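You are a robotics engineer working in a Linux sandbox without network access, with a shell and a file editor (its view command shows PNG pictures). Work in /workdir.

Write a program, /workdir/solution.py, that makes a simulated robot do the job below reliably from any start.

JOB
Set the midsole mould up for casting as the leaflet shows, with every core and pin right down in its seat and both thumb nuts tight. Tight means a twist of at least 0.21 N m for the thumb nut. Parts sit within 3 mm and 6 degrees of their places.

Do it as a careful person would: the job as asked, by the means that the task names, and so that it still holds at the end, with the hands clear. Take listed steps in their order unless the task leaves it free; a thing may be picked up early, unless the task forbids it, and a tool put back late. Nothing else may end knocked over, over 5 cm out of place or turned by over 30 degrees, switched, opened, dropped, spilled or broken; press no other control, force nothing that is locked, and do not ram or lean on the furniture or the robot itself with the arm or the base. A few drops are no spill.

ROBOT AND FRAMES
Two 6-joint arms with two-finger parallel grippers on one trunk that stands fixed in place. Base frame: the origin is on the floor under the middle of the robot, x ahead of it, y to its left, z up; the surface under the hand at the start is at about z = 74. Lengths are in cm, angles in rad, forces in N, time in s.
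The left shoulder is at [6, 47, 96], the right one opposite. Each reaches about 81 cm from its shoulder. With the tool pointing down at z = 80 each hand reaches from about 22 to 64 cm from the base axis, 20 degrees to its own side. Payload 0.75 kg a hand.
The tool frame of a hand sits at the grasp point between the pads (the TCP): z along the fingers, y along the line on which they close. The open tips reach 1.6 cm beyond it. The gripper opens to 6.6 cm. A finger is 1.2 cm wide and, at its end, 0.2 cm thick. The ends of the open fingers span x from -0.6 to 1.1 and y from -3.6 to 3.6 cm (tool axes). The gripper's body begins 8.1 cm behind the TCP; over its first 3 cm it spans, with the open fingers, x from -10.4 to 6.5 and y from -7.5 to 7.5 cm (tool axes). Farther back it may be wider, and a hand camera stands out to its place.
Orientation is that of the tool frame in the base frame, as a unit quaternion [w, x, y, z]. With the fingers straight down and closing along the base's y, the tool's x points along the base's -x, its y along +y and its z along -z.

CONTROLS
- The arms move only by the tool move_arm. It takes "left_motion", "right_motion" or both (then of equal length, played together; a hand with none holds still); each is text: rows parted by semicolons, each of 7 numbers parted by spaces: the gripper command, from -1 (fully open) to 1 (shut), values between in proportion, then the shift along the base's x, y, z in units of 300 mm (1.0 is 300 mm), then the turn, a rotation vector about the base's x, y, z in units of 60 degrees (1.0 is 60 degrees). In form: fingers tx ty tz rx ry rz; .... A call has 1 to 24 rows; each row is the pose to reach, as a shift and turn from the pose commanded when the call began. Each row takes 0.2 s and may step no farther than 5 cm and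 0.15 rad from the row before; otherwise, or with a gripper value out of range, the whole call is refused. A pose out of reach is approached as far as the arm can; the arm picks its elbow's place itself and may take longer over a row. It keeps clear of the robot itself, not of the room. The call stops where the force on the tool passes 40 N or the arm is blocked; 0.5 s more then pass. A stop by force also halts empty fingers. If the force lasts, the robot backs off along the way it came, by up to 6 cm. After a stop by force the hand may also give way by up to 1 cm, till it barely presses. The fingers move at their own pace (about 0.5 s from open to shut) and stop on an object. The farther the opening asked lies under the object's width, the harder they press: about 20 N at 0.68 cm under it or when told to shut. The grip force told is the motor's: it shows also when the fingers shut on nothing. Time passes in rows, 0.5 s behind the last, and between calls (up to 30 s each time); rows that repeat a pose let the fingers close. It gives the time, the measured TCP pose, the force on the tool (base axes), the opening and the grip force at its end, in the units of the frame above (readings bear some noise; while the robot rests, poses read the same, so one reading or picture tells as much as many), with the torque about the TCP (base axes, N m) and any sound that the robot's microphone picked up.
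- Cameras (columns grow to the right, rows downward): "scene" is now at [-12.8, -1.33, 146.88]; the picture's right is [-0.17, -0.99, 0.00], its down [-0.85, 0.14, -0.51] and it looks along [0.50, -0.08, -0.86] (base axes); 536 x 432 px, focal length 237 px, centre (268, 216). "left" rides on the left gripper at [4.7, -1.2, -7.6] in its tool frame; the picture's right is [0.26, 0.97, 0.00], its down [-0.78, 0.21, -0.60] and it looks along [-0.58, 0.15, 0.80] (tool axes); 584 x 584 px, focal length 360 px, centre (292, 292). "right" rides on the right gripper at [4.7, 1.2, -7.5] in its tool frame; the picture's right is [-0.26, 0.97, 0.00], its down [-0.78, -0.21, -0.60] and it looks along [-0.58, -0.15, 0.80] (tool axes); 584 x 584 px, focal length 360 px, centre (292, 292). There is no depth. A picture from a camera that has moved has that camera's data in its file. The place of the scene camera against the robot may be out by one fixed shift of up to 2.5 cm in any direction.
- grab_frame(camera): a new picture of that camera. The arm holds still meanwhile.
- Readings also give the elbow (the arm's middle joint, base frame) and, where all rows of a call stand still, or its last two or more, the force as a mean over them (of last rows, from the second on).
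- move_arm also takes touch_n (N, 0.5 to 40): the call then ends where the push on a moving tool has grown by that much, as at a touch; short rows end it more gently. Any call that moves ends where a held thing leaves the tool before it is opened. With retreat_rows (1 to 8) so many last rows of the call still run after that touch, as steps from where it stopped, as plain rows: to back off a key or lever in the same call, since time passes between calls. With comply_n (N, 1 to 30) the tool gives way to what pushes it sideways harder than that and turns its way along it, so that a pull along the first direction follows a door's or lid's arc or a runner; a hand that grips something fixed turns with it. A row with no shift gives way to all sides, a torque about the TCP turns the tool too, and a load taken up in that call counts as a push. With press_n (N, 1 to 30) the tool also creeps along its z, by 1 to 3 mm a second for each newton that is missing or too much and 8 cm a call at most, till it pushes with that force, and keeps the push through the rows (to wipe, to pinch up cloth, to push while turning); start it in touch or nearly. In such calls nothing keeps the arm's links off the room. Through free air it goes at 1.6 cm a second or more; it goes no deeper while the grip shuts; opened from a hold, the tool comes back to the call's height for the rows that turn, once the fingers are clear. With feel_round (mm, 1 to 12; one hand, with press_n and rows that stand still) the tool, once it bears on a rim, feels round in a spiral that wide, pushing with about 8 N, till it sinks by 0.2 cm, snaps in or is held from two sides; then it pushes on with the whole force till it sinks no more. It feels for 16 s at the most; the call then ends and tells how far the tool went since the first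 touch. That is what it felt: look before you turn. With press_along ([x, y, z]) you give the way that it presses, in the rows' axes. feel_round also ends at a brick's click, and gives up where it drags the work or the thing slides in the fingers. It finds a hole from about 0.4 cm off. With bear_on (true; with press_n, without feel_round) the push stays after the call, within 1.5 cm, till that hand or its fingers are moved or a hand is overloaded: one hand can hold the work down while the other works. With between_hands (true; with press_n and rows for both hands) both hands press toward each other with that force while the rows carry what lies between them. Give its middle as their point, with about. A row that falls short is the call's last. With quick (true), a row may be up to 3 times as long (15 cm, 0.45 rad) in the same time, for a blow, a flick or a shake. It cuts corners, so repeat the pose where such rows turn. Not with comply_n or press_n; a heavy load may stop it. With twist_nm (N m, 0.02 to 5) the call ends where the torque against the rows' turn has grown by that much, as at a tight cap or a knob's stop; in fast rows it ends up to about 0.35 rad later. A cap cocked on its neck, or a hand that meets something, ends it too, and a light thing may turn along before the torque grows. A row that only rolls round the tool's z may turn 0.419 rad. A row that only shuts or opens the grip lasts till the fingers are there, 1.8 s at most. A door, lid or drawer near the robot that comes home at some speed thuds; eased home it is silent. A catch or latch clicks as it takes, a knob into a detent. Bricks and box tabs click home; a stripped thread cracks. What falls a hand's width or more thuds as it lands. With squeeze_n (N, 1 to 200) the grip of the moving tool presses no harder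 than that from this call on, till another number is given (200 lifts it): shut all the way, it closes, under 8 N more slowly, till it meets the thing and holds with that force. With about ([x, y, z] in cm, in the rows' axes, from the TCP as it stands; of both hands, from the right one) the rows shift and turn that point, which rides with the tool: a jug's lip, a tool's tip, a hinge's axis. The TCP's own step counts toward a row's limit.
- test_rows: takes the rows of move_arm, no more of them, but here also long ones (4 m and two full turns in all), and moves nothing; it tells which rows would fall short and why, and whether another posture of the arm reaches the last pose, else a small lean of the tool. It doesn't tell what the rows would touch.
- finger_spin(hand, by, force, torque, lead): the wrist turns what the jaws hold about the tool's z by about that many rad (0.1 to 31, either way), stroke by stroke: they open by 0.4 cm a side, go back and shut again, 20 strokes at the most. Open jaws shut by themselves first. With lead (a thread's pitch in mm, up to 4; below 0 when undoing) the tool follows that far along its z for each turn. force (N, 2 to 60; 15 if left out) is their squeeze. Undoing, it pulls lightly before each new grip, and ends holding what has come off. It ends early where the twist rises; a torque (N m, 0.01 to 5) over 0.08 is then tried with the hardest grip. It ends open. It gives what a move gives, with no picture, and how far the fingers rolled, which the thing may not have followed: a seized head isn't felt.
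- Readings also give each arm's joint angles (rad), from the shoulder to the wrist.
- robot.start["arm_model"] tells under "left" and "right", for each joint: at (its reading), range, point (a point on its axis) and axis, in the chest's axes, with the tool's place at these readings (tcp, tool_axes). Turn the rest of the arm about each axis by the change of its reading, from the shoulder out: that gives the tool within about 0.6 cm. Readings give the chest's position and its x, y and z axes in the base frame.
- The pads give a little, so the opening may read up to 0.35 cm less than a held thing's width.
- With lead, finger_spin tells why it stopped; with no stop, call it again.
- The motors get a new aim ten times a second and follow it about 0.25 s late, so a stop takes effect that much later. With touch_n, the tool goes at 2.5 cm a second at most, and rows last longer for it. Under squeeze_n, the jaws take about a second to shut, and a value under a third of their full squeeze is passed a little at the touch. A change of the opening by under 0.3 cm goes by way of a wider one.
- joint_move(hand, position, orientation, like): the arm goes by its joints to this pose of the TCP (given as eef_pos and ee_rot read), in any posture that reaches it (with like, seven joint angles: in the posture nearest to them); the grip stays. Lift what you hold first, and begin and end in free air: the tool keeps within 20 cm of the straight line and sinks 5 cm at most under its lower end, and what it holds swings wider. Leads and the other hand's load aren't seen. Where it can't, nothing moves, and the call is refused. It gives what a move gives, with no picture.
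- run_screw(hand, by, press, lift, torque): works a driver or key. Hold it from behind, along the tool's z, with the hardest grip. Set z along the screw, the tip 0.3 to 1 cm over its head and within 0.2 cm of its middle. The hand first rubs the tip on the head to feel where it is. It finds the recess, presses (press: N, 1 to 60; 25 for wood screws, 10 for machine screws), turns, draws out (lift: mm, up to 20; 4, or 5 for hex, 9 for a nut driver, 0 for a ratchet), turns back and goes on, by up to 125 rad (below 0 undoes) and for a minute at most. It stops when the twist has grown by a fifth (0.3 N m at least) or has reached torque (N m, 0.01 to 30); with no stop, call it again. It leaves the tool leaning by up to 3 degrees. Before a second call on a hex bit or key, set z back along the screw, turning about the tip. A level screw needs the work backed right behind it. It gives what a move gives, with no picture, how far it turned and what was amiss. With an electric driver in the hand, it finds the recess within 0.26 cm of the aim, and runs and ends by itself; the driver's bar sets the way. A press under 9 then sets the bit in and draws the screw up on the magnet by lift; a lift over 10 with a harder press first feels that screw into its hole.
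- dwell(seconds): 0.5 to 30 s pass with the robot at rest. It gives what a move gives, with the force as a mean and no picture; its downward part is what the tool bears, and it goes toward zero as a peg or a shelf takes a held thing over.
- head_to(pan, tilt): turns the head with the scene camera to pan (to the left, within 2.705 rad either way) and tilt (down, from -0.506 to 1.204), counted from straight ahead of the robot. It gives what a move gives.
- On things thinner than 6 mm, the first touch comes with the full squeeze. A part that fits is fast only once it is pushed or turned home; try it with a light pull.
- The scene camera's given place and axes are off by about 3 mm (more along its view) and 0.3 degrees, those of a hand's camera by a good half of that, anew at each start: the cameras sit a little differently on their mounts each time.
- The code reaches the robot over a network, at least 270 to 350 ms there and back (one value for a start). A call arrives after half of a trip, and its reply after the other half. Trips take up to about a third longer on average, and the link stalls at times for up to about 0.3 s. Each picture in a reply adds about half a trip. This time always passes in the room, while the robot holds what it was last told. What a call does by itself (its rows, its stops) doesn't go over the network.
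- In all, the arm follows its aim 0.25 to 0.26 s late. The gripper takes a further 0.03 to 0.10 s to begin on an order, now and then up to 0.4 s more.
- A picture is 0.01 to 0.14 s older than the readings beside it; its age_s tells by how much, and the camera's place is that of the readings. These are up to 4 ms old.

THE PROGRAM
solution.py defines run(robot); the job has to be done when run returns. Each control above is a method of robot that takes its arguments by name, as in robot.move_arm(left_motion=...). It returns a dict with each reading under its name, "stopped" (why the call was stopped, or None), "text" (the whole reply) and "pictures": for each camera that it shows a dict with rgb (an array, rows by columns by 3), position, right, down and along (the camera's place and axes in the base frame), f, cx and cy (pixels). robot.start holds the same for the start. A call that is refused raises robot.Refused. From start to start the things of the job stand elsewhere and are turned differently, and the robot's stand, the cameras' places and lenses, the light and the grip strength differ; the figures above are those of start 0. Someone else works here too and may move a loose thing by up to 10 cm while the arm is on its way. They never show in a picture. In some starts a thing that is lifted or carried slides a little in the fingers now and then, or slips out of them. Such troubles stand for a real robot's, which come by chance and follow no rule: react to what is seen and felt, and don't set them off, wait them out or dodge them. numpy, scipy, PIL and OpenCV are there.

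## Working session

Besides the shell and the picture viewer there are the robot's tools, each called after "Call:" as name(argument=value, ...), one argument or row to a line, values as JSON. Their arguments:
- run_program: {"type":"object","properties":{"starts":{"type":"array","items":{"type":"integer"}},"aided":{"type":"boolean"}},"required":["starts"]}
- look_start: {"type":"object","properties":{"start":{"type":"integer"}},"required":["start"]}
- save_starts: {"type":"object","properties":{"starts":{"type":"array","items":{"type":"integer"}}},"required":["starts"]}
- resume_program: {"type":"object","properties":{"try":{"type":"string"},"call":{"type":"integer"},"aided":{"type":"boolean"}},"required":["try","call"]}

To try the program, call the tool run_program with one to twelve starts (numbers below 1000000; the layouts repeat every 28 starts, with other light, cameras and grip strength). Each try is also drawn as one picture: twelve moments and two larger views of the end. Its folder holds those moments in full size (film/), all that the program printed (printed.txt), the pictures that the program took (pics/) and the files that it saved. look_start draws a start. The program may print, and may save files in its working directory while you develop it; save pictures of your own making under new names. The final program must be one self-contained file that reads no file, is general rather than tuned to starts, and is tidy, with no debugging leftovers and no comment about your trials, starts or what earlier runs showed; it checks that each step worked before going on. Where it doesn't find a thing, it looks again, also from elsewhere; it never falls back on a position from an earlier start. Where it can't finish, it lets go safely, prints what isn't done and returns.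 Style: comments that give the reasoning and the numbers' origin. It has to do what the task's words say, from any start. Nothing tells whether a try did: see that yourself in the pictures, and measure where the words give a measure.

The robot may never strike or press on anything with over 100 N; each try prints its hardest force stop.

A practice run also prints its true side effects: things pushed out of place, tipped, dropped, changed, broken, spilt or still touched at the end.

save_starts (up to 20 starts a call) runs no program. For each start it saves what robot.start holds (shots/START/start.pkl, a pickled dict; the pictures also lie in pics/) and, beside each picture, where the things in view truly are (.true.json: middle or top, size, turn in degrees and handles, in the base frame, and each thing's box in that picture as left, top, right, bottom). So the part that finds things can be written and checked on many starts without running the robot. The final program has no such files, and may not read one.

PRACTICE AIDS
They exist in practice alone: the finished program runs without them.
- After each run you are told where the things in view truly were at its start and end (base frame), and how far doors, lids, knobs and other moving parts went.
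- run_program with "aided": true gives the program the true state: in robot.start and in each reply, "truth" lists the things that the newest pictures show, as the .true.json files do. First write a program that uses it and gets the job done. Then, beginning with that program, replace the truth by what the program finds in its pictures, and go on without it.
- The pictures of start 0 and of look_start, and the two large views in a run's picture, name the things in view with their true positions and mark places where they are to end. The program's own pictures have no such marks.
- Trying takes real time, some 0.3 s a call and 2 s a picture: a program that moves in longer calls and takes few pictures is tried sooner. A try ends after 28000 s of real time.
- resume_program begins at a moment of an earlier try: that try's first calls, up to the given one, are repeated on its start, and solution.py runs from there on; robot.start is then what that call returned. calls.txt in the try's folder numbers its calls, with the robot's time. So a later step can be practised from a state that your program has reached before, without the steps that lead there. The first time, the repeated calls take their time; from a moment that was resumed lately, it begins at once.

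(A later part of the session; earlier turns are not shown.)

```bash
cd /workdir; cat src/60_plan.py src/70_hands.py
```

```text
# ---------------------------------------------------------------- choosing how to hold and where to look from

SPARE = 1.1                 # how much wider than a part the fingers open


def tool_axes(tilt, azimuth=0.0):
    """Fingers down, leaning by tilt toward the azimuth; the camera is on the side away from it."""
    return rotm(UP * azimuth) @ rotm((0, -tilt, 0)) @ np.diag([-1.0, 1.0, -1.0])


def hand_dots(arm, opening):
    """Points on the fingers and on the rest of the hand, in the tool's frame."""
    return finger_dots(opening), arm.body


def clearance(T, dots, solids, level=-np.inf):
    """The least gap between the hand at T and some solids. The fingers aren't tested against what stays under the
    level; the body, whose shape is known less well, counts as 0.5 cm larger."""
    fingers, body = (apply(T, points) for points in dots)
    least = 5.0
    for solid in solids:
        top = solid.points[:, 2].max()
        for points, larger in ((body, 0.5), (fingers, 0.0))[:1 + (top > level + 0.1)]:
            points = points[points[:, 2] < top + least + larger]
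            if len(points):
                least = min(least, solid.gap(points).min() - larger)
    # The robot keeps its hands off its own deck, which lies behind x = 17 and under z = 88.
    deck = min(np.maximum(points[:, 0] - 16.8, points[:, 2] - 87.8).min() for points in (fingers, body))
    return min(least, deck, body[:, 2].min() - BENCH - 0.5)


class Grips:
    """The ways to hold a kind of part: tool poses in its frame, with the width between the pads and a cost."""

    def __init__(self, kind):
        # The fingers close across the part's length, turned by one of these angles. An oval is so nearly round that
        # friction holds it at any angle.
        closings = {ARCH: [0, np.pi / 2], PLATE: [np.pi / 2, -np.pi / 2]}.get(
            kind, np.arange(-3, 5) * np.pi / 8 if kind.period else [0])
        ways = [(closing, rank, tilt, depth) for closing in closings for rank in range(len(kind.holds))
                for tilt in np.arange(-36, 36) * np.pi / 36 for depth in (0.8, 0.5, 0.25, 0.0)]
        self.poses = np.array([pose((*kind.body.middle[:2], kind.holds[rank]), tool_axes(tilt, closing)) @
                               pose(UP * depth - TIP) for closing, rank, tilt, depth in ways])
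        self.widths = np.ptp(kind.body.points @ self.poses[:, :3, 1].T, axis=0)
        self.costs = np.array([0.6 * abs(np.sin(closing)) + abs(np.sin(2 * closing)) + 0.4 * rank + 2 * (0.8 - depth) ** 2
                               for closing, rank, _, depth in ways])


class Site:
    """A pose of a part, as a place where one arm takes it or leaves it. Each grip can be used in every turn that
    leaves the part looking the same."""

    def __init__(self, bench, arm, part, T, grips, rise=3.5, wanted=None):
        kind = part.kind
        self.bench, self.arm, self.part, self.T = bench, arm, part, T
        self.grips, self.turns, self.known = grips, kind.turns, {}
        self.solids = bench.solids(part)
        self.level = bench.level_under(apply(T, kind.body.middle), part)
        if kind is PLATE:
            self.solids, self.level = self.solids + [PLATE_SLAB.at(T)], T[2, 3] + PLATE_THICKNESS
        self.tools = T @ kind.turns @ grips.poses[:, None]
        upward, height = self.tools[..., 2, :3], self.tools[..., 2, 3]
        floor = (height + upward @ TIP - 0.49 * np.abs(upward[..., 0]) - self.level -
                 (grips.widths[:, None] / 2 + 0.9) * np.abs(upward[..., 1]))
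        if abs(self.level - bench.mould[2, 3] - FLOOR) < 0.01:
            # The cavity is wide enough for the fingers, so its walls don't count. They may come down to its floor,
            # since a core that is well into its pocket drops the rest of the way.
            self.level, floor = bench.mould[2, 3], floor + 0.3
        likely = (floor > 0.28) & (upward[..., 2] < -0.45)
        if wanted is not None:
            likely &= wanted[:, None]
        tools = self.tools[likely]
        # Tilted a little with the camera low, the hand sees a part's foot and the hole under it.
        tilt = -np.arcsin(tools[:, 2, 0])
        self.costs = np.full(floor.shape, np.inf)
        q = arm.joints_for(tools)
        self.costs[likely] = (arm.strain(q) + 0.2 * arm.strain(arm.joints_for(raised(tools, rise))) +
                              np.where(tilt > 0.25, 2.0, 4.0) * (tilt - 0.25) ** 2 +
                              8 * np.maximum(0.55 - floor[likely], 0) ** 2 +
                              0.08 * np.fmax(arm.outreach(q) - arm.LIFTING_REACH, 0) * (kind is PLATE))
        self.bounds = self.costs.min(1)

    def best(self, grip):
        """The cost of a grip in its best turn, and that turn."""
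        if grip not in self.known:
            dots, best = hand_dots(self.arm, self.grips.widths[grip] + SPARE), (np.inf, None)
            for turn in np.argsort(self.costs[grip]):
                if self.costs[grip, turn] >= best[0]:
                    break
                gap = clearance(self.tools[grip, turn], dots, self.solids, self.level)
                cost = self.costs[grip, turn] + 6 * max(0.9 - gap, 0) ** 2
                if gap > 0.1 and cost < best[0]:
                    best = cost, self.turns[turn]
            self.known[grip] = best
        return self.known[grip]

    def can_lift(self, grip):
        return (self.part.kind is not PLATE or
                plan_drag(self.bench, self.arm, self.part, self.T, self.tools[grip, 0]) is not None)


class Move:
    """The cheapest way for one arm to take a part from one site to another, if there is one below a limit."""

    def __init__(self, part, source, target, limit=np.inf):
        self.part, self.arm, self.cost, self.final = part, source.arm, np.inf, True
        self.level = source.level
        grips = source.grips
        bounds = grips.costs + source.bounds + target.bounds
        for grip in np.argsort(bounds):
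            if bounds[grip] >= min(self.cost, limit):
                break
            (leave, leave_turn) = target.best(grip)
            if (leave < np.inf and grips.costs[grip] + leave + source.best(grip)[0] < min(self.cost, limit) and
                    source.can_lift(grip)):
                take, take_turn = source.best(grip)
                self.cost = grips.costs[grip] + leave + take
                self.grip, self.width = grips.poses[grip], grips.widths[grip]
                self.take_turn, self.leave_turn, self.goal = take_turn, leave_turn, target.T @ leave_turn


def plan_drag(bench, arm, part, T, tool):
    """The shortest free way to slide the plate from T to where the shoulder can lift it; None if there is none."""
    solids, dots = bench.solids(part), apply(T, part.kind.dots)
    dots = dots[dots[:, 2] > T[2, 3] + 0.3]

    def gaps(way):
        return np.array([solid.gap(dots + way).min() for solid in solids])

    needed = np.minimum(gaps(0 * UP) - 0.1, 1.5)
    directions = [-heading(arm.bearing(tool[:3, 3]) + turn) for turn in (0, 0.4, -0.4, 0.8, -0.8, 1.2, -1.2)]
    for length in np.arange(0, 15, 1.0):
        for direction in directions:
            way = length * direction
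            if (arm.outreach(arm.joints_for(pose(way) @ tool)) < arm.LIFTING_REACH and
                    bench.bears(apply(T, 0.6 * PLATE_SLAB.points) + way) and
                    all((gaps(part_way * direction) > needed).all() for part_way in np.arange(length, 0, -1.5))):
                return way
    return None


def free_spots(bench, part, near):
    """Poses in which a part could lie on the open bench, spot by spot outward from a point."""
    kind, solids = part.kind, bench.solids(part)
    for spot in sorted(scattered(upright((*near, BENCH)), 21, 3.0), key=lambda T: np.linalg.norm(T[:2, 3] - near)):
        poses = []
        for rest in kind.rests:
            span = 2 * np.pi if abs(rest[2, 2]) < 0.5 else kind.period or 0.1
            for yaw in np.arange(0, span - 0.01, np.pi / 6):
                T = spot @ upright((0, 0, 0), yaw_of(bench.mould) + yaw) @ rest
                dots = apply(T, kind.dots)
                if bench.bears(dots) and min(solid.gap(dots).min() for solid in solids) > (1.8 if kind is PLATE else 3):
                    poses.append(T)
        if poses:
            yield poses


def plan_move(bench, arms, parts, goal, rise):
    """The next move toward a goal for one of some like parts: straight there if that is handy enough, else to a spot
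    on the bench where either hand can take it in another way."""
    grips = Grips(parts[0].kind)
    best, least, ends = None, np.inf, []
    for part in parts:
        sources = [Site(bench, arm, part, part.T, grips) for arm in arms]
        targets = [Site(bench, arm, part, goal, grips, rise) for arm in arms]
        ends += [(part, source, target) for source in sources for target in targets
                 if source.bounds.min() + target.bounds.min() < np.inf]
        for source, target in zip(sources, targets):
            move = Move(part, source, target, least - 2 * part.failures)
            if move.cost < np.inf:
                best, least = move, move.cost + 2 * part.failures
    for part, source, target in sorted(ends, key=lambda end: end[1].bounds.min() + end[2].bounds.min()):
        # Setting a part down and taking it again is only worth it where it spares much awkwardness.
        extra = 4 + 2 * part.failures
        # Each arm works most easily about 27 cm ahead of its shoulder and as far inward.
        near = np.mean([site.arm.chain.shoulder[:2] * (1, 0.43) + (27, 0) for site in (source, target)], axis=0)
        for count, poses in zip(range(10), free_spots(bench, part, near)):
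            if source.bounds.min() + target.bounds.min() + extra >= least or (count >= 3 and least < np.inf):
                break
            for T in poses:
                first = Move(part, source, Site(bench, source.arm, part, T, grips, wanted=source.bounds < np.inf),
                             least - extra - target.bounds.min())
                if first.cost < np.inf:
                    second = Move(part, Site(bench, target.arm, part, T, grips, wanted=target.bounds < np.inf), target,
                                  least - extra - first.cost)
                    if second.cost < np.inf:
                        best, least, first.final = first, first.cost + second.cost + extra, False
    return best


def plan_aside(bench, arm):
    """Where the part in the hand can be put down on the bench, with the grip that it has."""
    part, dots = arm.load, hand_dots(arm, arm.width + SPARE)
    for poses in free_spots(bench, part, arm.chain.shoulder[:2] * (1, 0.55) + (30, 0)):
        poses = (np.array(poses)[:, None] @ part.kind.turns).reshape(-1, 4, 4)
        tools = poses @ inv(arm.held)
        costs = arm.strain(arm.joints_for(tools)) + 3 * (1 + tools[:, 2, 2])
        for k in np.argsort(costs)[:np.isfinite(costs).sum()]:
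            if apply(tools[k], dots[0])[:, 2].min() > BENCH and clearance(tools[k], dots, bench.solids(part)) > 0.5:
                return poses[k]
    raise Missing(f"there is no room to put the {part.kind.name} down")


def swung(T, centre, turns):
    """The poses that T takes when it is turned about the vertical through a centre."""
    return np.array([upright(centre, turn) @ pose(-centre) @ T for turn in turns])


def plan_stroke(bench, arm, nut, centre, opening):
    """A cost, the tool's pose at the beginning of a clockwise stroke on a nut that is down, and the stroke's angle.
    The nut has eight flats, so a stroke is a whole number of eighths."""
    dots, solids, choices = hand_dots(arm, opening), bench.solids(nut), []
    for eighths in (4, 3, 2, 1):
        span = eighths * np.pi / 4
        for tilt in np.arange(0, 1.0, 0.05):
            for middle in arm.bearing(centre) + np.arange(-1.2, 1.21, 0.1):
                # The fingers' ends stay 0.45 over the plate and reach a little past the stud.
                T = pose(centre + UP * (0.55 + 0.25 * np.sin(tilt) + 0.35 * np.cos(tilt)),
                         tool_axes(tilt, middle + span / 2)) @ pose(0.35 * UP - TIP)
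                poses = swung(T, centre, np.linspace(0.1, -span - 0.25, 9))
                strain = arm.strain(arm.joints_for(np.array([poses, raised(poses, THREAD + 0.3)])))
                choices.append((strain.max() + 3 * tilt ** 2 + 4 / eighths, T, span, poses))
    for cost, T, span, poses in sorted(choices, key=lambda choice: choice[0]):
        if cost < np.inf and all(clearance(P, dots, solids, centre[2]) > 0.45 for P in poses):
            return cost, T, span
    return np.inf, None, None


def viewpoint(bench, arm, point, distance, slant=0.8, side=0.0):
    """A cost and a tool pose from which the hand's camera sees a point. The line of sight should lean by slant from
    the vertical and be turned by side from the arm's own bearing."""
    solids, dots, choices = bench.solids(), hand_dots(arm, arm.FULL_WIDTH), []
    for tilt in np.arange(-0.2, 0.9, 0.15):
        for turn in np.arange(-1.5, 1.6, 0.25):
            axes = tool_axes(tilt, arm.bearing(point) + turn)
            for lower in (0.0, 0.25, 0.45):
                sight = axes @ rotm((0, lower, 0)) @ arm.mount[:3, 2]
                for further in (1.0, 1.12, 1.3, 1.6):
                    choices.append((pose(point - further * distance * sight - axes @ arm.mount[:3, 3], axes),
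                                    12 * (np.arccos(-sight[2]) - slant) ** 2 + 3 * (turn - side) ** 2 + lower +
                                    4 * (further - 1)))
    poses, costs = (np.array(column) for column in zip(*choices))
    costs += arm.strain(arm.joints_for(poses))
    blocks = [solid for solid in solids if solid.gap(point) > 0.8]
    for k in np.argsort(costs)[:np.isfinite(costs).sum()]:
        eye = apply(poses[k], arm.mount[:3, 3])
        if (apply(poses[k], dots[0])[:, 2].min() > BENCH + 3 and not any(solid.hides(point, eye, 0.6) for solid in blocks) and
                clearance(poses[k], dots, solids) > (1.5 if arm.calibrated else 4.5)):
            return costs[k], poses[k]
    return np.inf, None


def plan_way(bench, arm, goal):
    """Joint values up, across and down to a tool pose. The way is as low as is safe, so that a part that slips
    doesn't fall far."""
    here, solids = arm.tool, bench.solids(arm.load)
    fingers, body = hand_dots(arm, max(arm.width, arm.opening))
    if arm.load is not None:
        fingers = np.vstack([fingers, apply(arm.held, arm.load.kind.dots)])
    step = 3.0 if arm.load is None else 2.2

    def lifted(T, height):
        for rise in np.arange(height - T[2, 3], 0.2, -1.0):
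            if arm.joints_for(raised(T, rise))[2] > 0.45:
                return raised(T, rise)
        return T

    for height in min(here[2, 3], goal[2, 3]) + np.arange(0, 24, 1.5):
        start, end = lifted(here, height), lifted(goal, height)
        across = arm.arc(start, end, step)
        if np.isnan(across).any():
            break
        poses = [start] + [arm.tool_at(q) for q in across]
        if all(apply(T, fingers)[:, 2].min() > BENCH + 2.5 and clearance(T, (fingers, body), solids) > 1.4
               for T in poses):
            # The arm follows 0.25 s late; a row's wait at each corner keeps it from cutting them.
            up = [] if start is here else [arm.line(here, start, 1.5), arm.joints_for(start)]
            down = [] if end is goal else [across[-1], arm.line(end, goal, 1.5)]
            return np.vstack(up + [across] + down)
    raise Setback("no free way")


# ---------------------------------------------------------------- handling

class Hands:
    """What the two hands can do at the bench. One works at a time; the other waits by its shoulder."""

    def __init__(self, robot):
        self.robot, self.bench = robot, Bench()
        self.arms = [Arm(robot, "right"), Arm(robot, "left")]
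        self.landmark = mould_edges         # the plate's edges take over once it is on
        self.seen = np.eye(4)               # how the mould was off its known pose in the last picture

    # ---- getting about

    def go(self, T):
        arm, path = self.arm, plan_way(self.bench, self.arm, T)
        arm.parked = False
        arm.follow(path, 2)
        arm.check_load()
        if np.abs(arm.q - path[-1]).max() > 0.15:
            raise Setback(f"the {arm.side} arm didn't get where it was sent")

    def park(self, arm):
        """Beside the bench, the hand hides nothing from the head and is out of the other's way."""
        if not arm.parked:
            shoulder = arm.chain.shoulder
            T = pose(shoulder + (21, -3 * np.sign(shoulder[1]), 3), tool_axes(0))
            arm.follow(arm.arc(arm.tool, T, 3.5) if self.bench.rack is None else plan_way(self.bench, arm, T), 2)
            arm.parked = True

    def use(self, arm):
        for other in self.arms:
            if other is not arm:
                self.park(other)
        self.arm = arm
        if not arm.calibrated:
            self.calibrate()

    def view_of(self, point, distance, slant=0.8, side=0.0):
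        """Looks at a point with whichever hand does so more easily; None if neither can."""
        choices = [(*viewpoint(self.bench, arm, point, distance, slant, side), arm) for arm in self.arms]
        cost, T, arm = min(choices, key=lambda choice: choice[0] + 1.5 * (choice[2] is not self.arm))
        if T is None:
            return None
        if not arm.calibrated:
            self.use(arm)
            return self.view_of(point, distance, slant, side)
        self.use(arm)
        arm.opening = arm.FULL_WIDTH
        try:
            self.go(T)
        except Setback:
            return None
        return self.sight()

    # ---- seeing

    def overview(self, pan=-0.15, tilt=0.8):
        for arm in self.arms:
            self.park(arm)
        self.robot.head_to(pan=pan, tilt=tilt)
        return View(self.robot.grab_frame(camera="scene")["pictures"]["scene"])

    def calibrate(self):
        """Three pictures of the mould, in unlike postures, tell the joints' errors."""
        arm, bench = self.arm, self.bench
        inward, good = -np.sign(arm.chain.shoulder[1]), 0
        arm.opening = arm.FULL_WIDTH
        for distance, slant, side in ((26, 0.7, 0.0), (18, 0.9, 0.6), (18, 1.1, -0.6), (22, 0.5, -0.3), (22, 1.0, 0.3)):
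            T = viewpoint(bench, arm, bench.mould[:3, 3], distance, slant, side * inward)[1]
            if T is None:
                continue
            self.go(T)
            view = arm.look()
            if not arm.mounted:
                arm.measure_mount(view)
            view.blocked_by(self.clutter())
            # From the head, the mould's two ends are hard to tell apart.
            unsure = not good and not any(other.calibrated for other in self.arms)
            poses = [bench.mould, bench.mould @ upright((0, 0, 0), np.pi)][:1 + unsure]
            fit, T = max(((view.find(self.landmark, T, arm.doubt(view, T), 0.03 if good else 0.14), T) for T in poses),
                         key=lambda pair: pair[0].count)
            if fit.share > 0.55 and fit.count > 60:
                bench.mould, good = T, good + 1
                arm.learn(view, fit, T)
            if good >= 3 and arm.mounted:
                arm.calibrated = True
                return
        raise Setback(f"the {arm.side} camera can't make out the mould")

    def clutter(self):
        """The parts that may hide the edges of the mould and the rack."""
        covered = self.landmark is not mould_edges
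        return [hull for part in self.bench.parts if not (part.kind is PLATE and covered) for hull in part.hulls]

    def anchor(self, view, shape, T, loose=np.zeros((6, 6))):
        """Finds a thing that is bolted down in a picture, and learns from it where the hand is."""
        cov = self.arm.doubt(view, T) + loose
        fit = view.fit(shape, T, cov)
        if fit.in_sight > 45 and fit.share < 0.7:
            fit = view.find(shape, T, 4 * cov, 0.06)
        if fit.share < 0.55 or fit.count < 25:
            return None
        self.arm.learn(view, fit, T, loose)
        return fit.T

    def sight(self):
        """A picture from the hand, with its pose trued by the mould or the rack, and the part in the fingers found."""
        arm, bench = self.arm, self.bench
        view = arm.look()
        if arm.load is not None:
            arm.load.T = arm.tool @ arm.held
        view.blocked_by(self.clutter())
        T = self.anchor(view, self.landmark, bench.mould)
        self.seen = np.eye(4) if T is None else T @ inv(bench.mould)
        if T is None and apart(view.camera, bench.rack) < 35 and bench.rack_known:
            T = self.anchor(view, rack_edges, bench.rack, spread(0.15, 0.15, 0.03, 0.001, 0.001, 0.003))
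            if T is not None:
                bench.move_rack(levelled(T, bench.rack[2, 3]))
        if arm.load is not None:
            self.see_load(view)
        return view

    def see_rack(self):
        bench = self.bench
        for slant, side in ((0.8, 0.0), (0.6, 0.6), (1.0, -0.6)):
            view = self.view_of(bench.rack[:3, 3], 22, slant, side)
            if view is not None:
                view.blocked_by([])
                loose = spread(1, 1, 0.03, 0.001, 0.001, 0.03)
                fit = view.find(rack_edges, bench.rack, self.arm.doubt(view, bench.rack) + loose, 0.1)
                if fit.share > 0.55 and fit.count > 40:
                    self.arm.learn(view, fit, bench.rack, loose)
                    bench.move_rack(levelled(fit.T, bench.rack[2, 3]))
                    bench.rack_known = True
                    bench.notice(view)
                    return
        raise Setback("the rack can't be made out")

    def see_load(self, view):
        arm, kind = self.arm, self.arm.load.kind
        view.blocked_by([solid for solid in self.bench.solids(arm.load, MOULD_PIECES) if solid.radius > 5])
        tool = view.camera @ inv(arm.mount)
        fit, slid = view.in_fingers(kind, tool, arm.gripped)
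        if fit.share < 0.35:
            raise Setback(f"the {kind.name} doesn't show in the fingers")
        arm.held, arm.load.T = inv(tool) @ fit.T, fit.T
        if slid:
            arm.gripped = arm.held

    # ---- taking and leaving

    def make_sure(self, view, part, fitted):
        """Goes on only if a loose part has been fitted where it was, and its colour shows there too. Bare steel is
        easily overlooked, so such a part is kept in mind for another look."""
        if not fitted and part.kind is GUIDE:
            part.vague = True
        elif not fitted:
            self.bench.parts.remove(part)
        self.bench.notice(view)
        if not fitted or part not in self.bench.parts:
            raise Lost(part.middle, f"the {part.kind.name} isn't where it was")

    def take(self, move):
        self.use(move.arm)
        arm, bench, part, kind = self.arm, self.bench, move.part, move.part.kind
        part.T = part.T @ move.take_turn
        planned = part.T
        rise = apply(part.T, kind.body.points)[:, 2].max() + 1.5 - apply(part.T @ move.grip, TIP)[2]
        arm.opening = move.width + SPARE
        self.go(raised(part.T @ move.grip, rise))
        for _ in range(3):
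            view = self.sight()
            self.make_sure(view, part, bench.measure(view, part, arm.doubt(view, part.T), 0.8 if part.racked else 1.2))
            aim = part.T @ move.grip
            if apart(part.T, planned) > 1.0 or clearance(aim, hand_dots(arm, arm.opening), bench.solids(part), move.level) < 0:
                part.yaw_doubt = 0.3
                raise Setback(f"the {kind.name} calls for another grip")
            miss = untwist(inv(raised(aim, rise)) @ arm.tool)
            if np.linalg.norm(miss[:3]) < 1.0 and np.linalg.norm(miss[3:]) < 0.04:
                break
            arm.slide(raised(aim, rise))
        tip = apply(aim, TIP)
        arm.shift(TIP, tip + UP * (rise - 0.4), tip)
        arm.settle(TIP, tip, 0.1, 3)
        if np.linalg.norm(apply(arm.tool, TIP) - tip) > 0.45:
            raise Setback(f"the fingers don't get down to the {kind.name}")
        arm.grip(0)
        # The pads give by about 0.15; the nut's flats and corners differ by 0.2.
        if not -0.45 < arm.width - move.width < 0.2:
            raise Setback(f"the fingers didn't close on the {kind.name}")
        held = inv(arm.tool) @ part.T
        held[1, 3] -= apply(held, kind.body.middle)[1]
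        arm.load, arm.held, arm.gripped, arm.load_width = part, held, held, arm.width
        lift = max(2.0, bench.level_under(part.middle, part) + 1.5 - apply(part.T, kind.dots)[:, 2].min())
        part.loose = part.racked = False
        if arm.overloaded:
            way = plan_drag(bench, arm, part, part.T, arm.tool)
            if way is None:
                raise Setback("the cover plate lies too far out to be lifted")
            arm.follow(arm.line(arm.tool, pose(way) @ arm.tool, 0.7), 2)
        # The plate's weight bends the arm down by about 1 cm.
        arm.shift(TIP, apply(arm.tool, TIP) + UP * (lift + (kind is PLATE)))
        arm.check_load()
        self.sight()

    def let_go(self, part=None):
        """Opens the fingers and lifts them clear of the part that they were on."""
        arm = self.arm
        if arm.load is not None:
            part, arm.load = arm.load, None
            part.T, part.loose, part.yaw_doubt = arm.tool @ arm.held, True, 0.1
        top = apply(arm.tool, TIP)[2] + 1.0 if part is None else apply(part.T, part.kind.body.points)[:, 2].max()
        arm.grip(arm.opening or min(arm.width + SPARE, arm.FULL_WIDTH))
        arm.shift(TIP, np.r_[apply(arm.tool, TIP)[:2], top + 1.8])

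    def hover(self, goal, offset):
        """Turns the part in the hand true, at an offset from its goal. Gives the goal as the last picture shows it."""
        arm = self.arm
        for _ in range(4):
            self.sight()
            target = self.seen @ goal
            turn = rotv(target[:3, :3].T @ arm.load.T[:3, :3])
            if not arm.load.kind.period:
                target = target @ upright((0, 0, 0), turn[2])
                turn[2] = 0
            if np.linalg.norm(turn) < (0.012 if arm.load.kind is PLATE else 0.025):
                break
            arm.slide(pose(offset) @ target @ inv(arm.held))
        return target

    def lay(self, goal):
        arm, part = self.arm, self.arm.load
        self.go(raised(goal, 1.8) @ inv(arm.held))
        self.hover(goal, 1.8 * UP)
        arm.shift(arm.held[:3, 3], goal[:3, 3] - 0.35 * UP, step=0.25, bear=True)
        self.let_go()
        part.T = pose((*part.T[:2, 3], goal[2, 3]), goal[:3, :3])

    def sink(self, target, depth):
        """Feels the part in the hand down into a seat so deep, and tells whether it got there. The joints push with
        about 1 N for each mm that the command lies too deep, and 8 N upset a part in the fingers, so it goes by
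        short steps. Where it is held up, it circles more and more widely."""
        arm, foot = self.arm, self.arm.held[:3, 3]
        left, stalls = depth, 0
        goals = [target + UP * depth, target + UP * (depth - 0.1) - 0.15 * arm.give(foot)]
        while stalls < 5:
            arm.shift(foot, *goals, step=0.2, bear=True)
            before, left = left, apply(arm.tool, foot)[2] - target[2]
            if left < 0.1 or (left < min(0.3, depth / 2) and stalls):
                return True
            stalls = 0 if left < before - 0.12 else stalls + 1
            left = min(left, before)
            goals = [target + UP * (left - 0.25) - 0.2 * arm.give(foot)]
            if stalls:
                middle = target + UP * left - 0.3 * arm.give(foot)
                goals = [middle + 0.07 * stalls * heading(angle) for angle in 2 * stalls + np.arange(0, 7, 0.6)] + [middle]
        return False

    def insert(self, goal, depth):
        """Lowers the part in the hand into a seat so deep. If it doesn't go in, it is lifted and looked at again."""
        arm, kind = self.arm, self.arm.load.kind
        # An overloaded arm can mend a miss only outward, so the plate comes in a little short.
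        short = 0.5 * (kind is PLATE) * heading(arm.bearing(goal[:3, 3]))
        self.go(pose(UP * (depth + 1.5) - short) @ goal @ inv(arm.held))
        for _ in range(5):
            target = self.hover(goal, UP * (depth + 1.2) - short / 2)[:3, 3]
            foot, above = arm.held[:3, 3], target + UP * (depth + 0.45)
            arm.shift(foot, above)
            arm.settle(foot, above, kind.play / 2, 4, 0.25)
            if self.sink(target, depth):
                return
            arm.shift(foot, target + UP * (depth + 1.0))
            arm.check_load()
        raise Setback(f"the {kind.name} doesn't go in")

    def put_away(self):
        """Gets rid of what is in the hand: on a free spot of the bench, or else on what lies right under it."""
        arm = self.arm
        try:
            if not arm.overloaded:
                arm.shift(TIP, apply(arm.tool, TIP) + 2.5 * UP)
                return self.lay(plan_aside(self.bench, arm))
        except Setback:
            pass
        with suppress(Setback):
            height = np.inf
            while apply(arm.tool, TIP)[2] < height - 0.15:
                height = apply(arm.tool, TIP)[2]
                arm.shift(TIP, apply(arm.tool, TIP) - 0.6 * UP, bear=True)
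        self.let_go()
```

```bash
cd /workdir; cat src/00_head.py src/25_parts.py src/50_bench.py
```

```text
"""Sets the midsole mould up for casting, in the order of its leaflet.

Lengths are in cm and angles in rad. A pose is a 4 x 4 matrix; a twist is a shift and a rotation vector.
"""
from contextlib import suppress

import cv2
import numpy as np
from scipy.interpolate import CubicSpline
from scipy.spatial import ConvexHull
from scipy.spatial.transform import Rotation


class Setback(Exception):
    """A step didn't go as planned. The job then looks again and tries anew."""


class Lost(Setback):
    """A part is no longer at the place where it was."""

    def __init__(self, place, message):
        super().__init__(message)
        self.place = place


class Missing(Setback):
    """Trying anew wouldn't help."""


# ---------------------------------------------------------------- poses

UP = np.array([0.0, 0.0, 1.0])


def unit(v):
    v = np.asarray(v, float)
    return v / np.maximum(np.linalg.norm(v, axis=-1, keepdims=True), 1e-9)


def rotm(vector):
    return cv2.Rodrigues(np.array(vector, float))[0]


def rotv(matrix):
    return Rotation.from_matrix(matrix).as_rotvec()


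def wrap(angle, period=2 * np.pi):
    return (angle + period / 2) % period - period / 2


def pose(place=(0, 0, 0), rotation=np.eye(3)):
    T = np.eye(4)
    T[:3, :3], T[:3, 3] = rotation, place
    return T


def upright(place, yaw=0.0):
    return pose(place, rotm(UP * yaw))


def inv(T):
    return pose(-T[:3, :3].T @ T[:3, 3], T[:3, :3].T)


def apply(T, points):
    return np.asarray(points, float) @ T[:3, :3].T + T[:3, 3]


def raised(T, height):
    return pose(UP * height) @ T


def twist(x):
    return pose(x[:3], rotm(x[3:]))


def untwist(T):
    return np.r_[T[:3, 3], rotv(T[:3, :3])]


def adjoint(T):
    """Turns a small twist in T's own frame into the same twist in the frame that T is given in."""
    R = T[:3, :3]
    return np.block([[R, np.cross(T[:3, 3], R.T).T], [np.zeros((3, 3)), R]])


def between(A, B, share):
    turn = rotv(B[:3, :3] @ A[:3, :3].T)
    return pose(A[:3, 3] + share * (B[:3, 3] - A[:3, 3]), rotm(share * turn) @ A[:3, :3])


def heading(angle):
    return np.array([np.cos(angle), np.sin(angle), 0.0])


def yaw_of(T):
    return np.arctan2(T[1, 0], T[0, 0])


def lean_of(T):
    return np.arccos(np.clip(T[2, 2], -1, 1))


def apart(A, B):
    return np.linalg.norm(A[:3, 3] - B[:3, 3])


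def spread(*deviations):
    return np.diag(np.square(np.array(deviations, float)))


# ---------------------------------------------------------------- the loose parts and their rack

class Kind:
    """A sort of part. Its frame lies in the middle of its foot, with x along its length.

    body is the piece that the fingers take, at one of the heights in holds, and stem a piece below it. rim is the
    border of the top face and marks are other edges on that face. period is the turn after which the part looks the
    same (0 if round). rests names the ways in which it can lie on a level surface. play is how far from the middle
    of its seat it still finds its way in."""

    def __init__(self, name, hue, body, holds=(), rim=None, stem=None, marks=None, period=0.0, rests=("upright",),
                 play=0.08):
        self.name, self.hue, self.body, self.rim, self.stem, self.period = name, hue, body, rim, stem, period
        self.holds, self.colour, self.play = holds, MIXES[hue], play
        self.marks = np.zeros((0, 14)) if marks is None else marks
        self.length, self.width = np.ptp(body.points[:, :2], axis=0)
        self.neck, self.height = body.points[:, 2].min(), body.points[:, 2].max()
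        self.solids = [body] if stem is None else [body, stem]
        self.hulls = [solid.blunted() for solid in self.solids]
        self.dots = np.vstack([hull.dots(1.2) for hull in self.hulls])
        ways = {"upright": np.eye(4), "lying": pose(UP * self.width / 2, rotm((np.pi / 2, 0, 0))),
                "upside down": pose(UP * self.height, rotm((np.pi, 0, 0)))}
        self.rests = [ways[way] for way in rests]
        # The turns that it is tried in when it is first seen: at rest, and leaning in steps of 30 degrees.
        self.restings = [rotm(UP * yaw) @ rest[:3, :3] for rest in self.rests
                         for yaw in np.arange(0, 6.28 if abs(rest[2, 2]) < 0.5 else period or 0.1, np.pi / 8)]
        self.leanings = [rotm(UP * yaw) @ rotm((lean, 0, 0)) @ rotm(UP * spin) for lean in np.arange(7) * np.pi / 6
                         for yaw in np.linspace(0, 2 * np.pi, int(1 + 10 * np.sin(lean)), endpoint=False)
                         for spin in np.arange(0, period or 0.1, np.pi / 3)]
        self.turns = np.array([upright((0, 0, 0), yaw) for yaw in np.arange(0, 6.28, period or np.pi / 16)])

    def edges(self, eye):
        steel = self.hue == "steel"
        outline, stem = self.body.outline(eye, self.colour, either=steel), np.zeros((0, 14))
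        if self.stem is not None:
            stem = self.stem.outline(eye, GREY, either=True) if self.hue == "red" else self.stem.outline(eye, self.colour)
            stem = stem[np.isinf(self.body.hit(eye, stem[:, :3] - eye, 0.05))]
            outline = outline[np.isinf(self.stem.hit(eye, outline[:, :3] - eye, 0.05))]
        if eye[2] < self.height + 0.5:
            return np.vstack([outline, stem])

        def frontal(table):
            """A wall seen at a grazing angle mirrors the bench, and then the rim above it looks like the outline."""
            outward = -unit(table[:, 6:9] * [1, 1, 0])
            return np.clip(((unit(eye - table[:, :3]) * outward).sum(1) - 0.2) / 0.3, 0, 1)

        lower = (outline[:, 2] < (self.neck + self.height) / 2) & (np.abs(outline[:, 5]) < 0.7)
        outline[lower, 12] *= frontal(outline[lower])
        rim = facing(self.rim, eye, -1.0)
        crease = frontal(rim) > 0.3
        rim[:, 9:12], rim[:, 13] = np.where(crease[:, None], 0.5, self.colour), crease | steel
        rim[:, 12] = 0.6
        return np.vstack([outline[outline[:, 12] > 0.05], stem, rim, self.marks])


class Plate(Kind):
    def edges(self, eye):
        return np.vstack([unhidden(PLATE_TOP, eye, [PLATE_HANDLE], 0.1),
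                          facing(HANDLE_FOOT, eye, 0.5), facing(HANDLE_TOP, eye, -0.5)])


def oval_core(name, hue, a, b):
    """Both ends are chamfered by 0.1 over 0.24."""
    angle = np.arange(48) * np.pi / 24
    body = Solid(np.vstack([np.c_[(a - less) * np.cos(angle), (b - less) * np.sin(angle), np.full(48, z)]
                            for less, z in ((0.1, 0.0), (0.0, 0.25), (0.0, 1.97), (0.11, 2.2))]))
    return Kind(name, hue, body, (1.5, 1.1), ring(0, 0, 2.2, a - 0.11, b - 0.11, 56, -1), period=np.pi,
                rests=("upright", "lying"), play=0.12)


ARCH = Kind("arch core", "brass", box((-1.28, 1.28), (-0.68, 0.68), (0.02, 1.28)), (1.1,),
            frame((-1.25, 1.25), (-0.65, 0.65), 1.3, 0.15, -1), period=np.pi)
BALL = oval_core("ball core", "green", 1.49, 1.39)
HEEL = oval_core("heel core", "blue", 1.285, 1.09)
GUIDE = Kind("guide pin", "steel", lathe([(0.4, 0.0), (0.6, 0.38), (0.6, 4.02), (0.4, 4.4)], sides=32), (3.3, 2.6),
             ring(0, 0, 4.4, 0.4, None, 18, -1), marks=ring(0, 0, 4.4, 0.4, None, 24, -1), rests=("lying", "upright"),
             play=0.16)
PLATE = Plate("cover plate", "steel", PLATE_HANDLE, (2.3,), stem=PLATE_SLAB, period=2 * np.pi, play=0.22)
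NUT = Kind("thumb nut", "brass", lathe([(1.465, 0.5), (1.465, 1.5)]), (1.15, 0.85), ring(0, 0, 1.5, 1.465, None, 48, -1),
           lathe([(0.8, 0.0), (0.8, 0.5)], sides=16), ring(0, 0, 1.5, 0.42, count=24),
           rests=("upright", "upside down", "lying"))
PIN = Kind("core pin", "red", lathe([(0.63, 2.15), (0.63, 3.37), (0.52, 3.48)], sides=32), (3.0, 2.7),
           ring(0, 0, 3.48, 0.52, None, 20, -1), lathe([(0.08, 0.0), (0.25, 0.35), (0.25, 2.15)], sides=16),
           rests=("lying", "upside down"), play=0.16)
BUSH = Kind("sprue bush", "brass", lathe([(1.1, 0.85), (1.1, 2.2)]), (1.75, 1.35), ring(0, 0, 2.2, 1.1, None, 40, -1),
            lathe([(0.5, 0.0), (0.5, 0.85)], sides=16), ring(0, 0, 2.2, 0.5, count=24),
            rests=("upright", "upside down", "lying"))
THREAD = 0.77               # how high a nut stands over the plate when it is just set on its stud
PITCH = 0.125
COLOURED = [ARCH, BALL, HEEL, NUT, PIN, BUSH]

# What a patch of colour stands for until it has been seen from near by.
LUMPS = {hue: Kind("something " + hue, hue, lathe([(1.3, 0.0), (1.3, 2.0)], sides=8)) for hue in MIXES}

# The rack's frame lies in the middle of its top face, with x toward the end that holds the guide pins.
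RACK_HEIGHT = 2.4
RACK_BLOCK = box((-9.8, 9.8), (-4.4, 4.4), (-RACK_HEIGHT, 0.0))
RACK_TABS = box((-11.8, 11.8), (-1.0, 1.0), (-RACK_HEIGHT, -1.7))
RACK_PLACES = ([(PIN, (x, y, -PIN.neck)) for x in (-7.6, -3.8, 0.0) for y in (-2.2, 2.2)] +
               [(GUIDE, (x, y, -1.6)) for x, y in ((7.6, -2.2), (7.6, 2.2), (3.8, 2.2))])
RACK_TOP = frame((-9.8, 9.8), (-4.4, 4.4), 0, 0.4)
RACK_CREASE = frame((-9.8, 9.8), (-4.4, 4.4), 0, 0.4, -1, weight=0.5)
RACK_FOOT = frame((-9.8, 9.8), (-4.4, 4.4), -RACK_HEIGHT, 0.5, weight=0.7)
RACK_HOLE = ring(3.8, -2.2, 0, 0.55, count=24)


def rack_edges(eye):
    return np.vstack([facing(RACK_TOP, eye, -0.01), facing(RACK_FOOT, eye, 2.0), facing(RACK_CREASE, eye, -2.0),
                      RACK_HOLE])


# ---------------------------------------------------------------- what is where

class Part:
    def __init__(self, kind, T, vague=False, racked=False):
        self.kind, self.T, self.racked = kind, T, racked
        self.vague = vague          # not yet seen from near by
        self.loose = True           # neither in a hand nor in its seat
        self.yaw_doubt = 0.3
        self.askew = None           # the covariance of its pose, while its lean and height are unsure
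        self.failures = 0

    @property
    def middle(self):
        return apply(self.T, self.kind.body.middle)

    @property
    def hulls(self):
        return [hull.at(self.T) for hull in self.kind.hulls]


def resting(T, centre, shift, height, lean, yaw):
    """A covariance for a shape at T from doubts along and about the bench's axes through a centre."""
    A = adjoint(inv(T) @ pose(centre))
    return A @ spread(shift, shift, height, lean, lean, yaw) @ A.T


def scattered(T, reach, step, yaws=(0.0,)):
    offsets = np.arange(-reach, reach + 1e-6, step)
    return [pose((x, y, 0)) @ pose(T[:3, 3], rotm(UP * yaw) @ T[:3, :3]) for x in offsets for y in offsets for yaw in yaws]


def levelled(T, height):
    return upright((*T[:2, 3], height), yaw_of(T))


class Bench:
    """All that is known of the things on the bench."""

    def __init__(self):
        self.mould = self.rack = self.leaflet = self.top = None
        self.rack_known = False     # from near by
        self.parts = []

    def solids(self, without=None, block=(MOULD_BLOCK,)):
        return ([solid.at(self.mould) for solid in [*block, MOULD_BASE, *STUD_SOLIDS]] +
                [RACK_BLOCK.at(self.rack), RACK_TABS.at(self.rack), LEAFLET_WEDGE.at(self.leaflet)] +
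                [hull for part in self.parts if part is not without for hull in part.hulls])

    def screens(self, part):
        """What may hide a part. Bodies that it would stand in are left out, but for those with holes for it."""
        return [solid for solid in self.solids(part, MOULD_PIECES) if solid.radius > 5 or solid.gap(part.middle) > 0.7]

    def surfaces(self, without=None):
        """The bodies that are wide enough for a part to lie on."""
        return [solid for solid in self.solids(without) if 8 < solid.radius < 20]

    def level_under(self, point, without=None):
        tops = [(solid.points[:, 2].max(), solid) for solid in self.surfaces(without)]
        level = max([BENCH] + [top for top, solid in tops if solid.gap(np.r_[point[:2], top - 0.1]) < 0])
        x, y, _ = apply(inv(self.mould), point)
        if level < self.mould[2, 3] + 0.1 and cv2.pointPolygonTest(CAVITY_OUTLINE, (x, y), False) > 0:
            return self.mould[2, 3] + FLOOR
        return level

    def bears(self, points):
        """Whether the bench's top lies under all these points."""
        cells = np.round((np.atleast_2d(points)[:, :2] - View.GRID[0, 0]) / 0.4).astype(int)
        return (cells >= 0).all() and (cells < self.top.shape[::-1]).all() and self.top[cells[:, 1], cells[:, 0]].all()

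    # ---- from the head's camera

    @staticmethod
    def locate(view, shape, level, height, taken):
        """The places where a large flat thing seems to lie, other than those taken; the likeliest first."""
        fits = []
        for T in view.search(shape, level, height):
            for start in (T, T @ upright((0, 0, 0), np.pi)):
                if all(apart(start, other) > 9 for other in taken):
                    fits.append(view.fit(shape, start, spread(1, 1, 0.3, 0.005, 0.005, 0.06), rounds=((3, 0.8),) * 3))
        return sorted((fit for fit in fits if fit.share > 0.35), key=lambda fit: -fit.score)

    def lay_out(self, view, wrong):
        """Finds the mould, the bench's outline, the leaflet and the rack; tells whether mould and rack were there.
        The mould isn't looked for at the places known to be wrong."""
        moulds = self.locate(view, mould_edges, 0, BENCH + MOULD_HEIGHT, wrong)
        plates = self.locate(view, PLATE.edges, PLATE_THICKNESS, BENCH, [])
        if not moulds:
            return False

        def with_plate(mould):
            """Mould and plate look alike from afar, so they are given out together."""
            return mould.score + max([0] + [plate.score for plate in plates if apart(plate.T, mould.T) > 9])

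        self.mould = levelled(max(moulds, key=with_plate).T, BENCH + MOULD_HEIGHT)
        # The bench is the piece of its colour round the mould, with the holes filled that the things make in it.
        # Its legs are darker.
        green = view.from_above(view.hue("bench").astype(np.uint8), BENCH) > 0
        light = view.from_above(view.blurred(0.9)[..., 1], BENCH)
        near = np.linalg.norm(View.GRID - self.mould[:2, 3], axis=-1) < 25
        if not (green & near).any():
            return False
        green &= light > 0.7 * np.median(light[green & near])
        _, pieces = cv2.connectedComponents(cv2.morphologyEx(green.astype(np.uint8), cv2.MORPH_OPEN, np.ones((7, 7))))
        piece = np.isin(pieces, pieces[near & (pieces > 0)]).astype(np.uint8)
        top = cv2.fillConvexPoly(np.zeros_like(piece), cv2.convexHull(cv2.findNonZero(piece)), 1)
        self.top = cv2.erode(top, np.ones((7, 7))) > 0
        # The leaflet faces the robot from behind the mould. Unseen, it is taken to stand as near as it could.
        behind = upright((self.mould[0, 3] + 8, self.mould[1, 3], BENCH), -np.pi / 2)
        poses = [T for T in scattered(behind, 24, 1.0, np.arange(-0.4, 0.41, 0.05)) if T[0, 3] >= behind[0, 3] - 1]
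        fits = [view.fit(lambda eye: LEAFLET_EDGES, T, spread(1, 1, 0.5, 0.02, 0.005, 0.05), rounds=View.NARROW)
                for T in view.best_of(lambda eye: LEAFLET_EDGES, poses, 1.5, 5, 3.0)]
        best = max(fits, key=lambda fit: fit.count)
        self.leaflet = levelled(best.T, BENCH) if best.share > 0.5 else behind
        return self.find_rack(view)

    def find_rack(self, view):
        """The black rack is told from the black hands by the crowd of red heads at one end of it."""
        height = BENCH + RACK_HEIGHT
        heads = [view.on_level(pixel, height + 0.9) for pixel, _ in view.patches(view.hue("red"), 2)]
        heads = np.array([head for head in heads if self.bears(head) and
                          np.isinf(LEAFLET_WEDGE.at(self.leaflet).hit(view.camera[:3, 3], head - view.camera[:3, 3]))])
        if len(heads) < 2:
            return False
        close = np.linalg.norm(heads - heads[:, None], axis=-1) < 9.5
        crowd = heads[close[close.sum(1).argmax()]].mean(0)
        among = pose(-np.mean([place for kind, place in RACK_PLACES if kind is PIN], axis=0) * (1, 1, 0))
        fits = []
        for yaw in np.arange(0, 6.28, np.pi / 4):
            poses = scattered(upright((*crowd[:2], height), yaw), 2.0, 0.5, np.arange(-0.4, 0.41, 0.05)) @ among
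            fits += [view.fit(rack_edges, T, spread(1, 1, 0.3, 0.005, 0.005, 0.06), rounds=View.NARROW)
                     for T in view.best_of(rack_edges, poses, 1.2, 2, 1.5)]
        best = max(fits, key=lambda fit: fit.count)
        if best.share < 0.35:
            return False
        self.rack = levelled(best.T, height)
        self.parts = [Part(kind, self.rack @ pose(place), racked=True) for kind, place in RACK_PLACES]
        return True

    def move_rack(self, T):
        for part in self.parts:
            if part.racked:
                part.T = T @ inv(self.rack) @ part.T
        self.rack = T

    def find_plate(self, view):
        for fit in self.locate(view, PLATE.edges, PLATE_THICKNESS, BENCH, [self.mould, self.rack])[:1]:
            self.parts = [part for part in self.parts if part.kind is not PLATE]
            self.parts.append(Part(PLATE, levelled(fit.T, BENCH), vague=True))

    # ---- small parts

    def shows(self, view, points, without=None):
        """Which of these points a picture shows in the open."""
        pixels, depth = view.project(points), apply(inv(view.camera), points)[:, 2]
        view.depth = view.hand
        shown = view.inside(pixels, 25) & view.in_sight(pixels, depth) & (depth > 5)
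        for solid in self.solids(without):
            shown &= ~solid.hides(points, view.camera[:3, 3], 0.3) | (solid.gap(points) < 0.3)
        return shown

    def shows_part(self, view, part):
        crown = 0.4 * np.array([(0, 0, 1), (1, 0, 1), (-1, 0, 1), (0, 1, 1), (0, -1, 1)])
        return apart(view.camera, part.T) < 40 and self.shows(view, part.middle + crown, part).all()

    def ground(self, view, pixel):
        """The point that a patch of colour stands for, and the level under it; None for the leaflet's pictures and
        for what lies off the bench."""
        eye, end = view.camera[:3, 3], view.on_level(pixel, BENCH)
        share = min([1.0] + [solid.hit(eye, end - eye, 0.3) for solid in self.surfaces()])
        board = LEAFLET_WEDGE.at(self.leaflet).hit(eye, end - eye, 0.5)
        if board < share and (1 - board) * (eye[2] - BENCH) > 2.8:
            return None
        level = self.level_under(eye + share * (end - eye))
        point = view.on_level(pixel, level + 0.9)
        return (point, level) if self.bears(point) else None

    def notice(self, view):
        """Drops the loose parts that a picture shows to be gone, and adds those that have turned up."""
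        eye = view.camera[:3, 3]
        for hue in ("red", "brass", "blue", "green"):
            patches = view.patches(view.hue(hue))

            def belongs(pixel, part):
                """The head's camera may be 2 cm off, that of a hand a few mm."""
                distance = np.linalg.norm(part.middle - eye)
                ray = unit(view.camera[:3, :3] @ view.rays(pixel))
                leeway = 0.02 * distance + (1.5 if part.vague else 0.0)
                return np.linalg.norm(np.cross(ray, part.middle - eye)) < part.kind.body.radius * 0.8 + leeway

            for part in [part for part in self.parts if part.kind.hue == hue and part.loose]:
                if self.shows_part(view, part) and not any(belongs(pixel, part) for pixel, _ in patches):
                    self.parts.remove(part)
            for pixel, area in sorted(patches, key=lambda patch: -patch[1]):
                owners = [part for part in self.parts if part.kind.hue == hue and belongs(pixel, part)]
                ground = self.ground(view, pixel) if all(part.vague for part in owners) else None
                if ground is None:
                    continue
                point, level = ground
                if not 0.5 < area * (apply(inv(view.camera), point)[2] / view.f) ** 2 < 20:
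                    continue
                for owner in owners:
                    self.parts.remove(owner)
                lump = Part(LUMPS[hue], upright((*point[:2], level)), vague=True)
                lump.failures = max([0] + [owner.failures for owner in owners])
                part = self.identify(view, hue, pixel, level) if self.shows_part(view, lump) else None
                if part is not None or level < BENCH + 1:
                    self.parts.append(part or lump)

    def likeness(self, view, kind, fit, mask):
        """From 0 to 1: how well a fit's edges lie, and how well it covers the patch of its colour."""
        cover = view.cover([solid.at(fit.T) for solid in ([kind.body] if kind is PIN else kind.solids)])
        near = cv2.dilate(cover.astype(np.uint8), np.ones((25, 25))) > 0
        return (fit.share + (cover & mask).sum() / ((cover | mask & near).sum() + 1)) / 2

    def identify(self, view, hue, pixel, level):
        """The part that a patch of colour is. Each kind is tried in the ways in which it rests on a level surface,
        and then at any lean, on that surface or on the bench beside it."""
        view.blocked_by([solid for solid in self.solids(block=MOULD_PIECES) if solid.radius > 5])
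        kinds = [kind for kind in COLOURED + [GUIDE] if kind.hue == hue]
        best, most = None, 0.62
        for askew in (False, True):
            for kind in kinds:
                for turn in kind.leanings if askew else kind.restings:
                    middle = turn @ kind.body.middle
                    height = middle[2] - min((solid.points @ turn[2]).min() for solid in kind.solids)
                    for under in {level, BENCH} if askew else {level}:
                        centre = view.on_level(pixel, under + height)
                        T = pose(centre - middle, turn)
                        cov = resting(T, centre, 0.5, *((0.4, 0.25) if askew else (0.04, 0.005)), 0.3)
                        fit = view.fit(kind.edges, T, cov, rounds=View.WIDE[1:])
                        likeness = self.likeness(view, kind, fit, view.hue(hue)) - 0.03 * (askew + (turn[2, 2] < 0.9))
                        if likeness > most:
                            best, most = Part(kind, fit.T), likeness
                            # Only a part that stands on the open bench is sure to be level.
                            if askew or level > BENCH or turn[2, 2] < 0.9:
                                best.askew = resting(fit.T, centre, 0.3, 0.3, 0.1, 0.1)
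            if most > 0.75:
                break
        return best

    def measure(self, view, part, doubt, reach=1.2):
        """Fits a loose part anew, up to reach from where it was. Tells whether it was there."""
        kind, T = part.kind, part.T
        view.blocked_by(self.screens(part))
        starts = [T] + view.best_of(kind.edges, scattered(T, reach, reach / 8), 2.0, 3, 0.4)
        fit = view.best_fit(kind.edges, T, doubt + resting(T, part.middle, reach / 2, 0.04, 0.005, part.yaw_doubt), starts)
        if fit.share < 0.5:
            return False
        part.T, part.vague = fit.T, False
        return True

    def set_down(self, part):
        """Takes a part's pose as settled. Where it nearly touches what lies under it, it is taken to touch."""
        points = np.vstack([apply(part.T, solid.points) for solid in part.kind.solids])
        lowest = points[points[:, 2].argmin()]
        gap = lowest[2] - self.level_under(lowest, part)
        part.T, part.askew, part.yaw_doubt = raised(part.T, -gap * (abs(gap) < 0.3)), None, 0.05

    def triangulate(self, view, part, doubt):
        """Narrows down the pose of a part that may lie askew with one more picture. Tells whether it was there."""
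        view.blocked_by(self.screens(part))
        fit = view.find(part.kind.edges, part.T, part.askew + doubt, 0.045)
        if fit.share > 0.5:
            part.T, part.askew = fit.T, fit.cov + doubt
        return fit.share > 0.5
```

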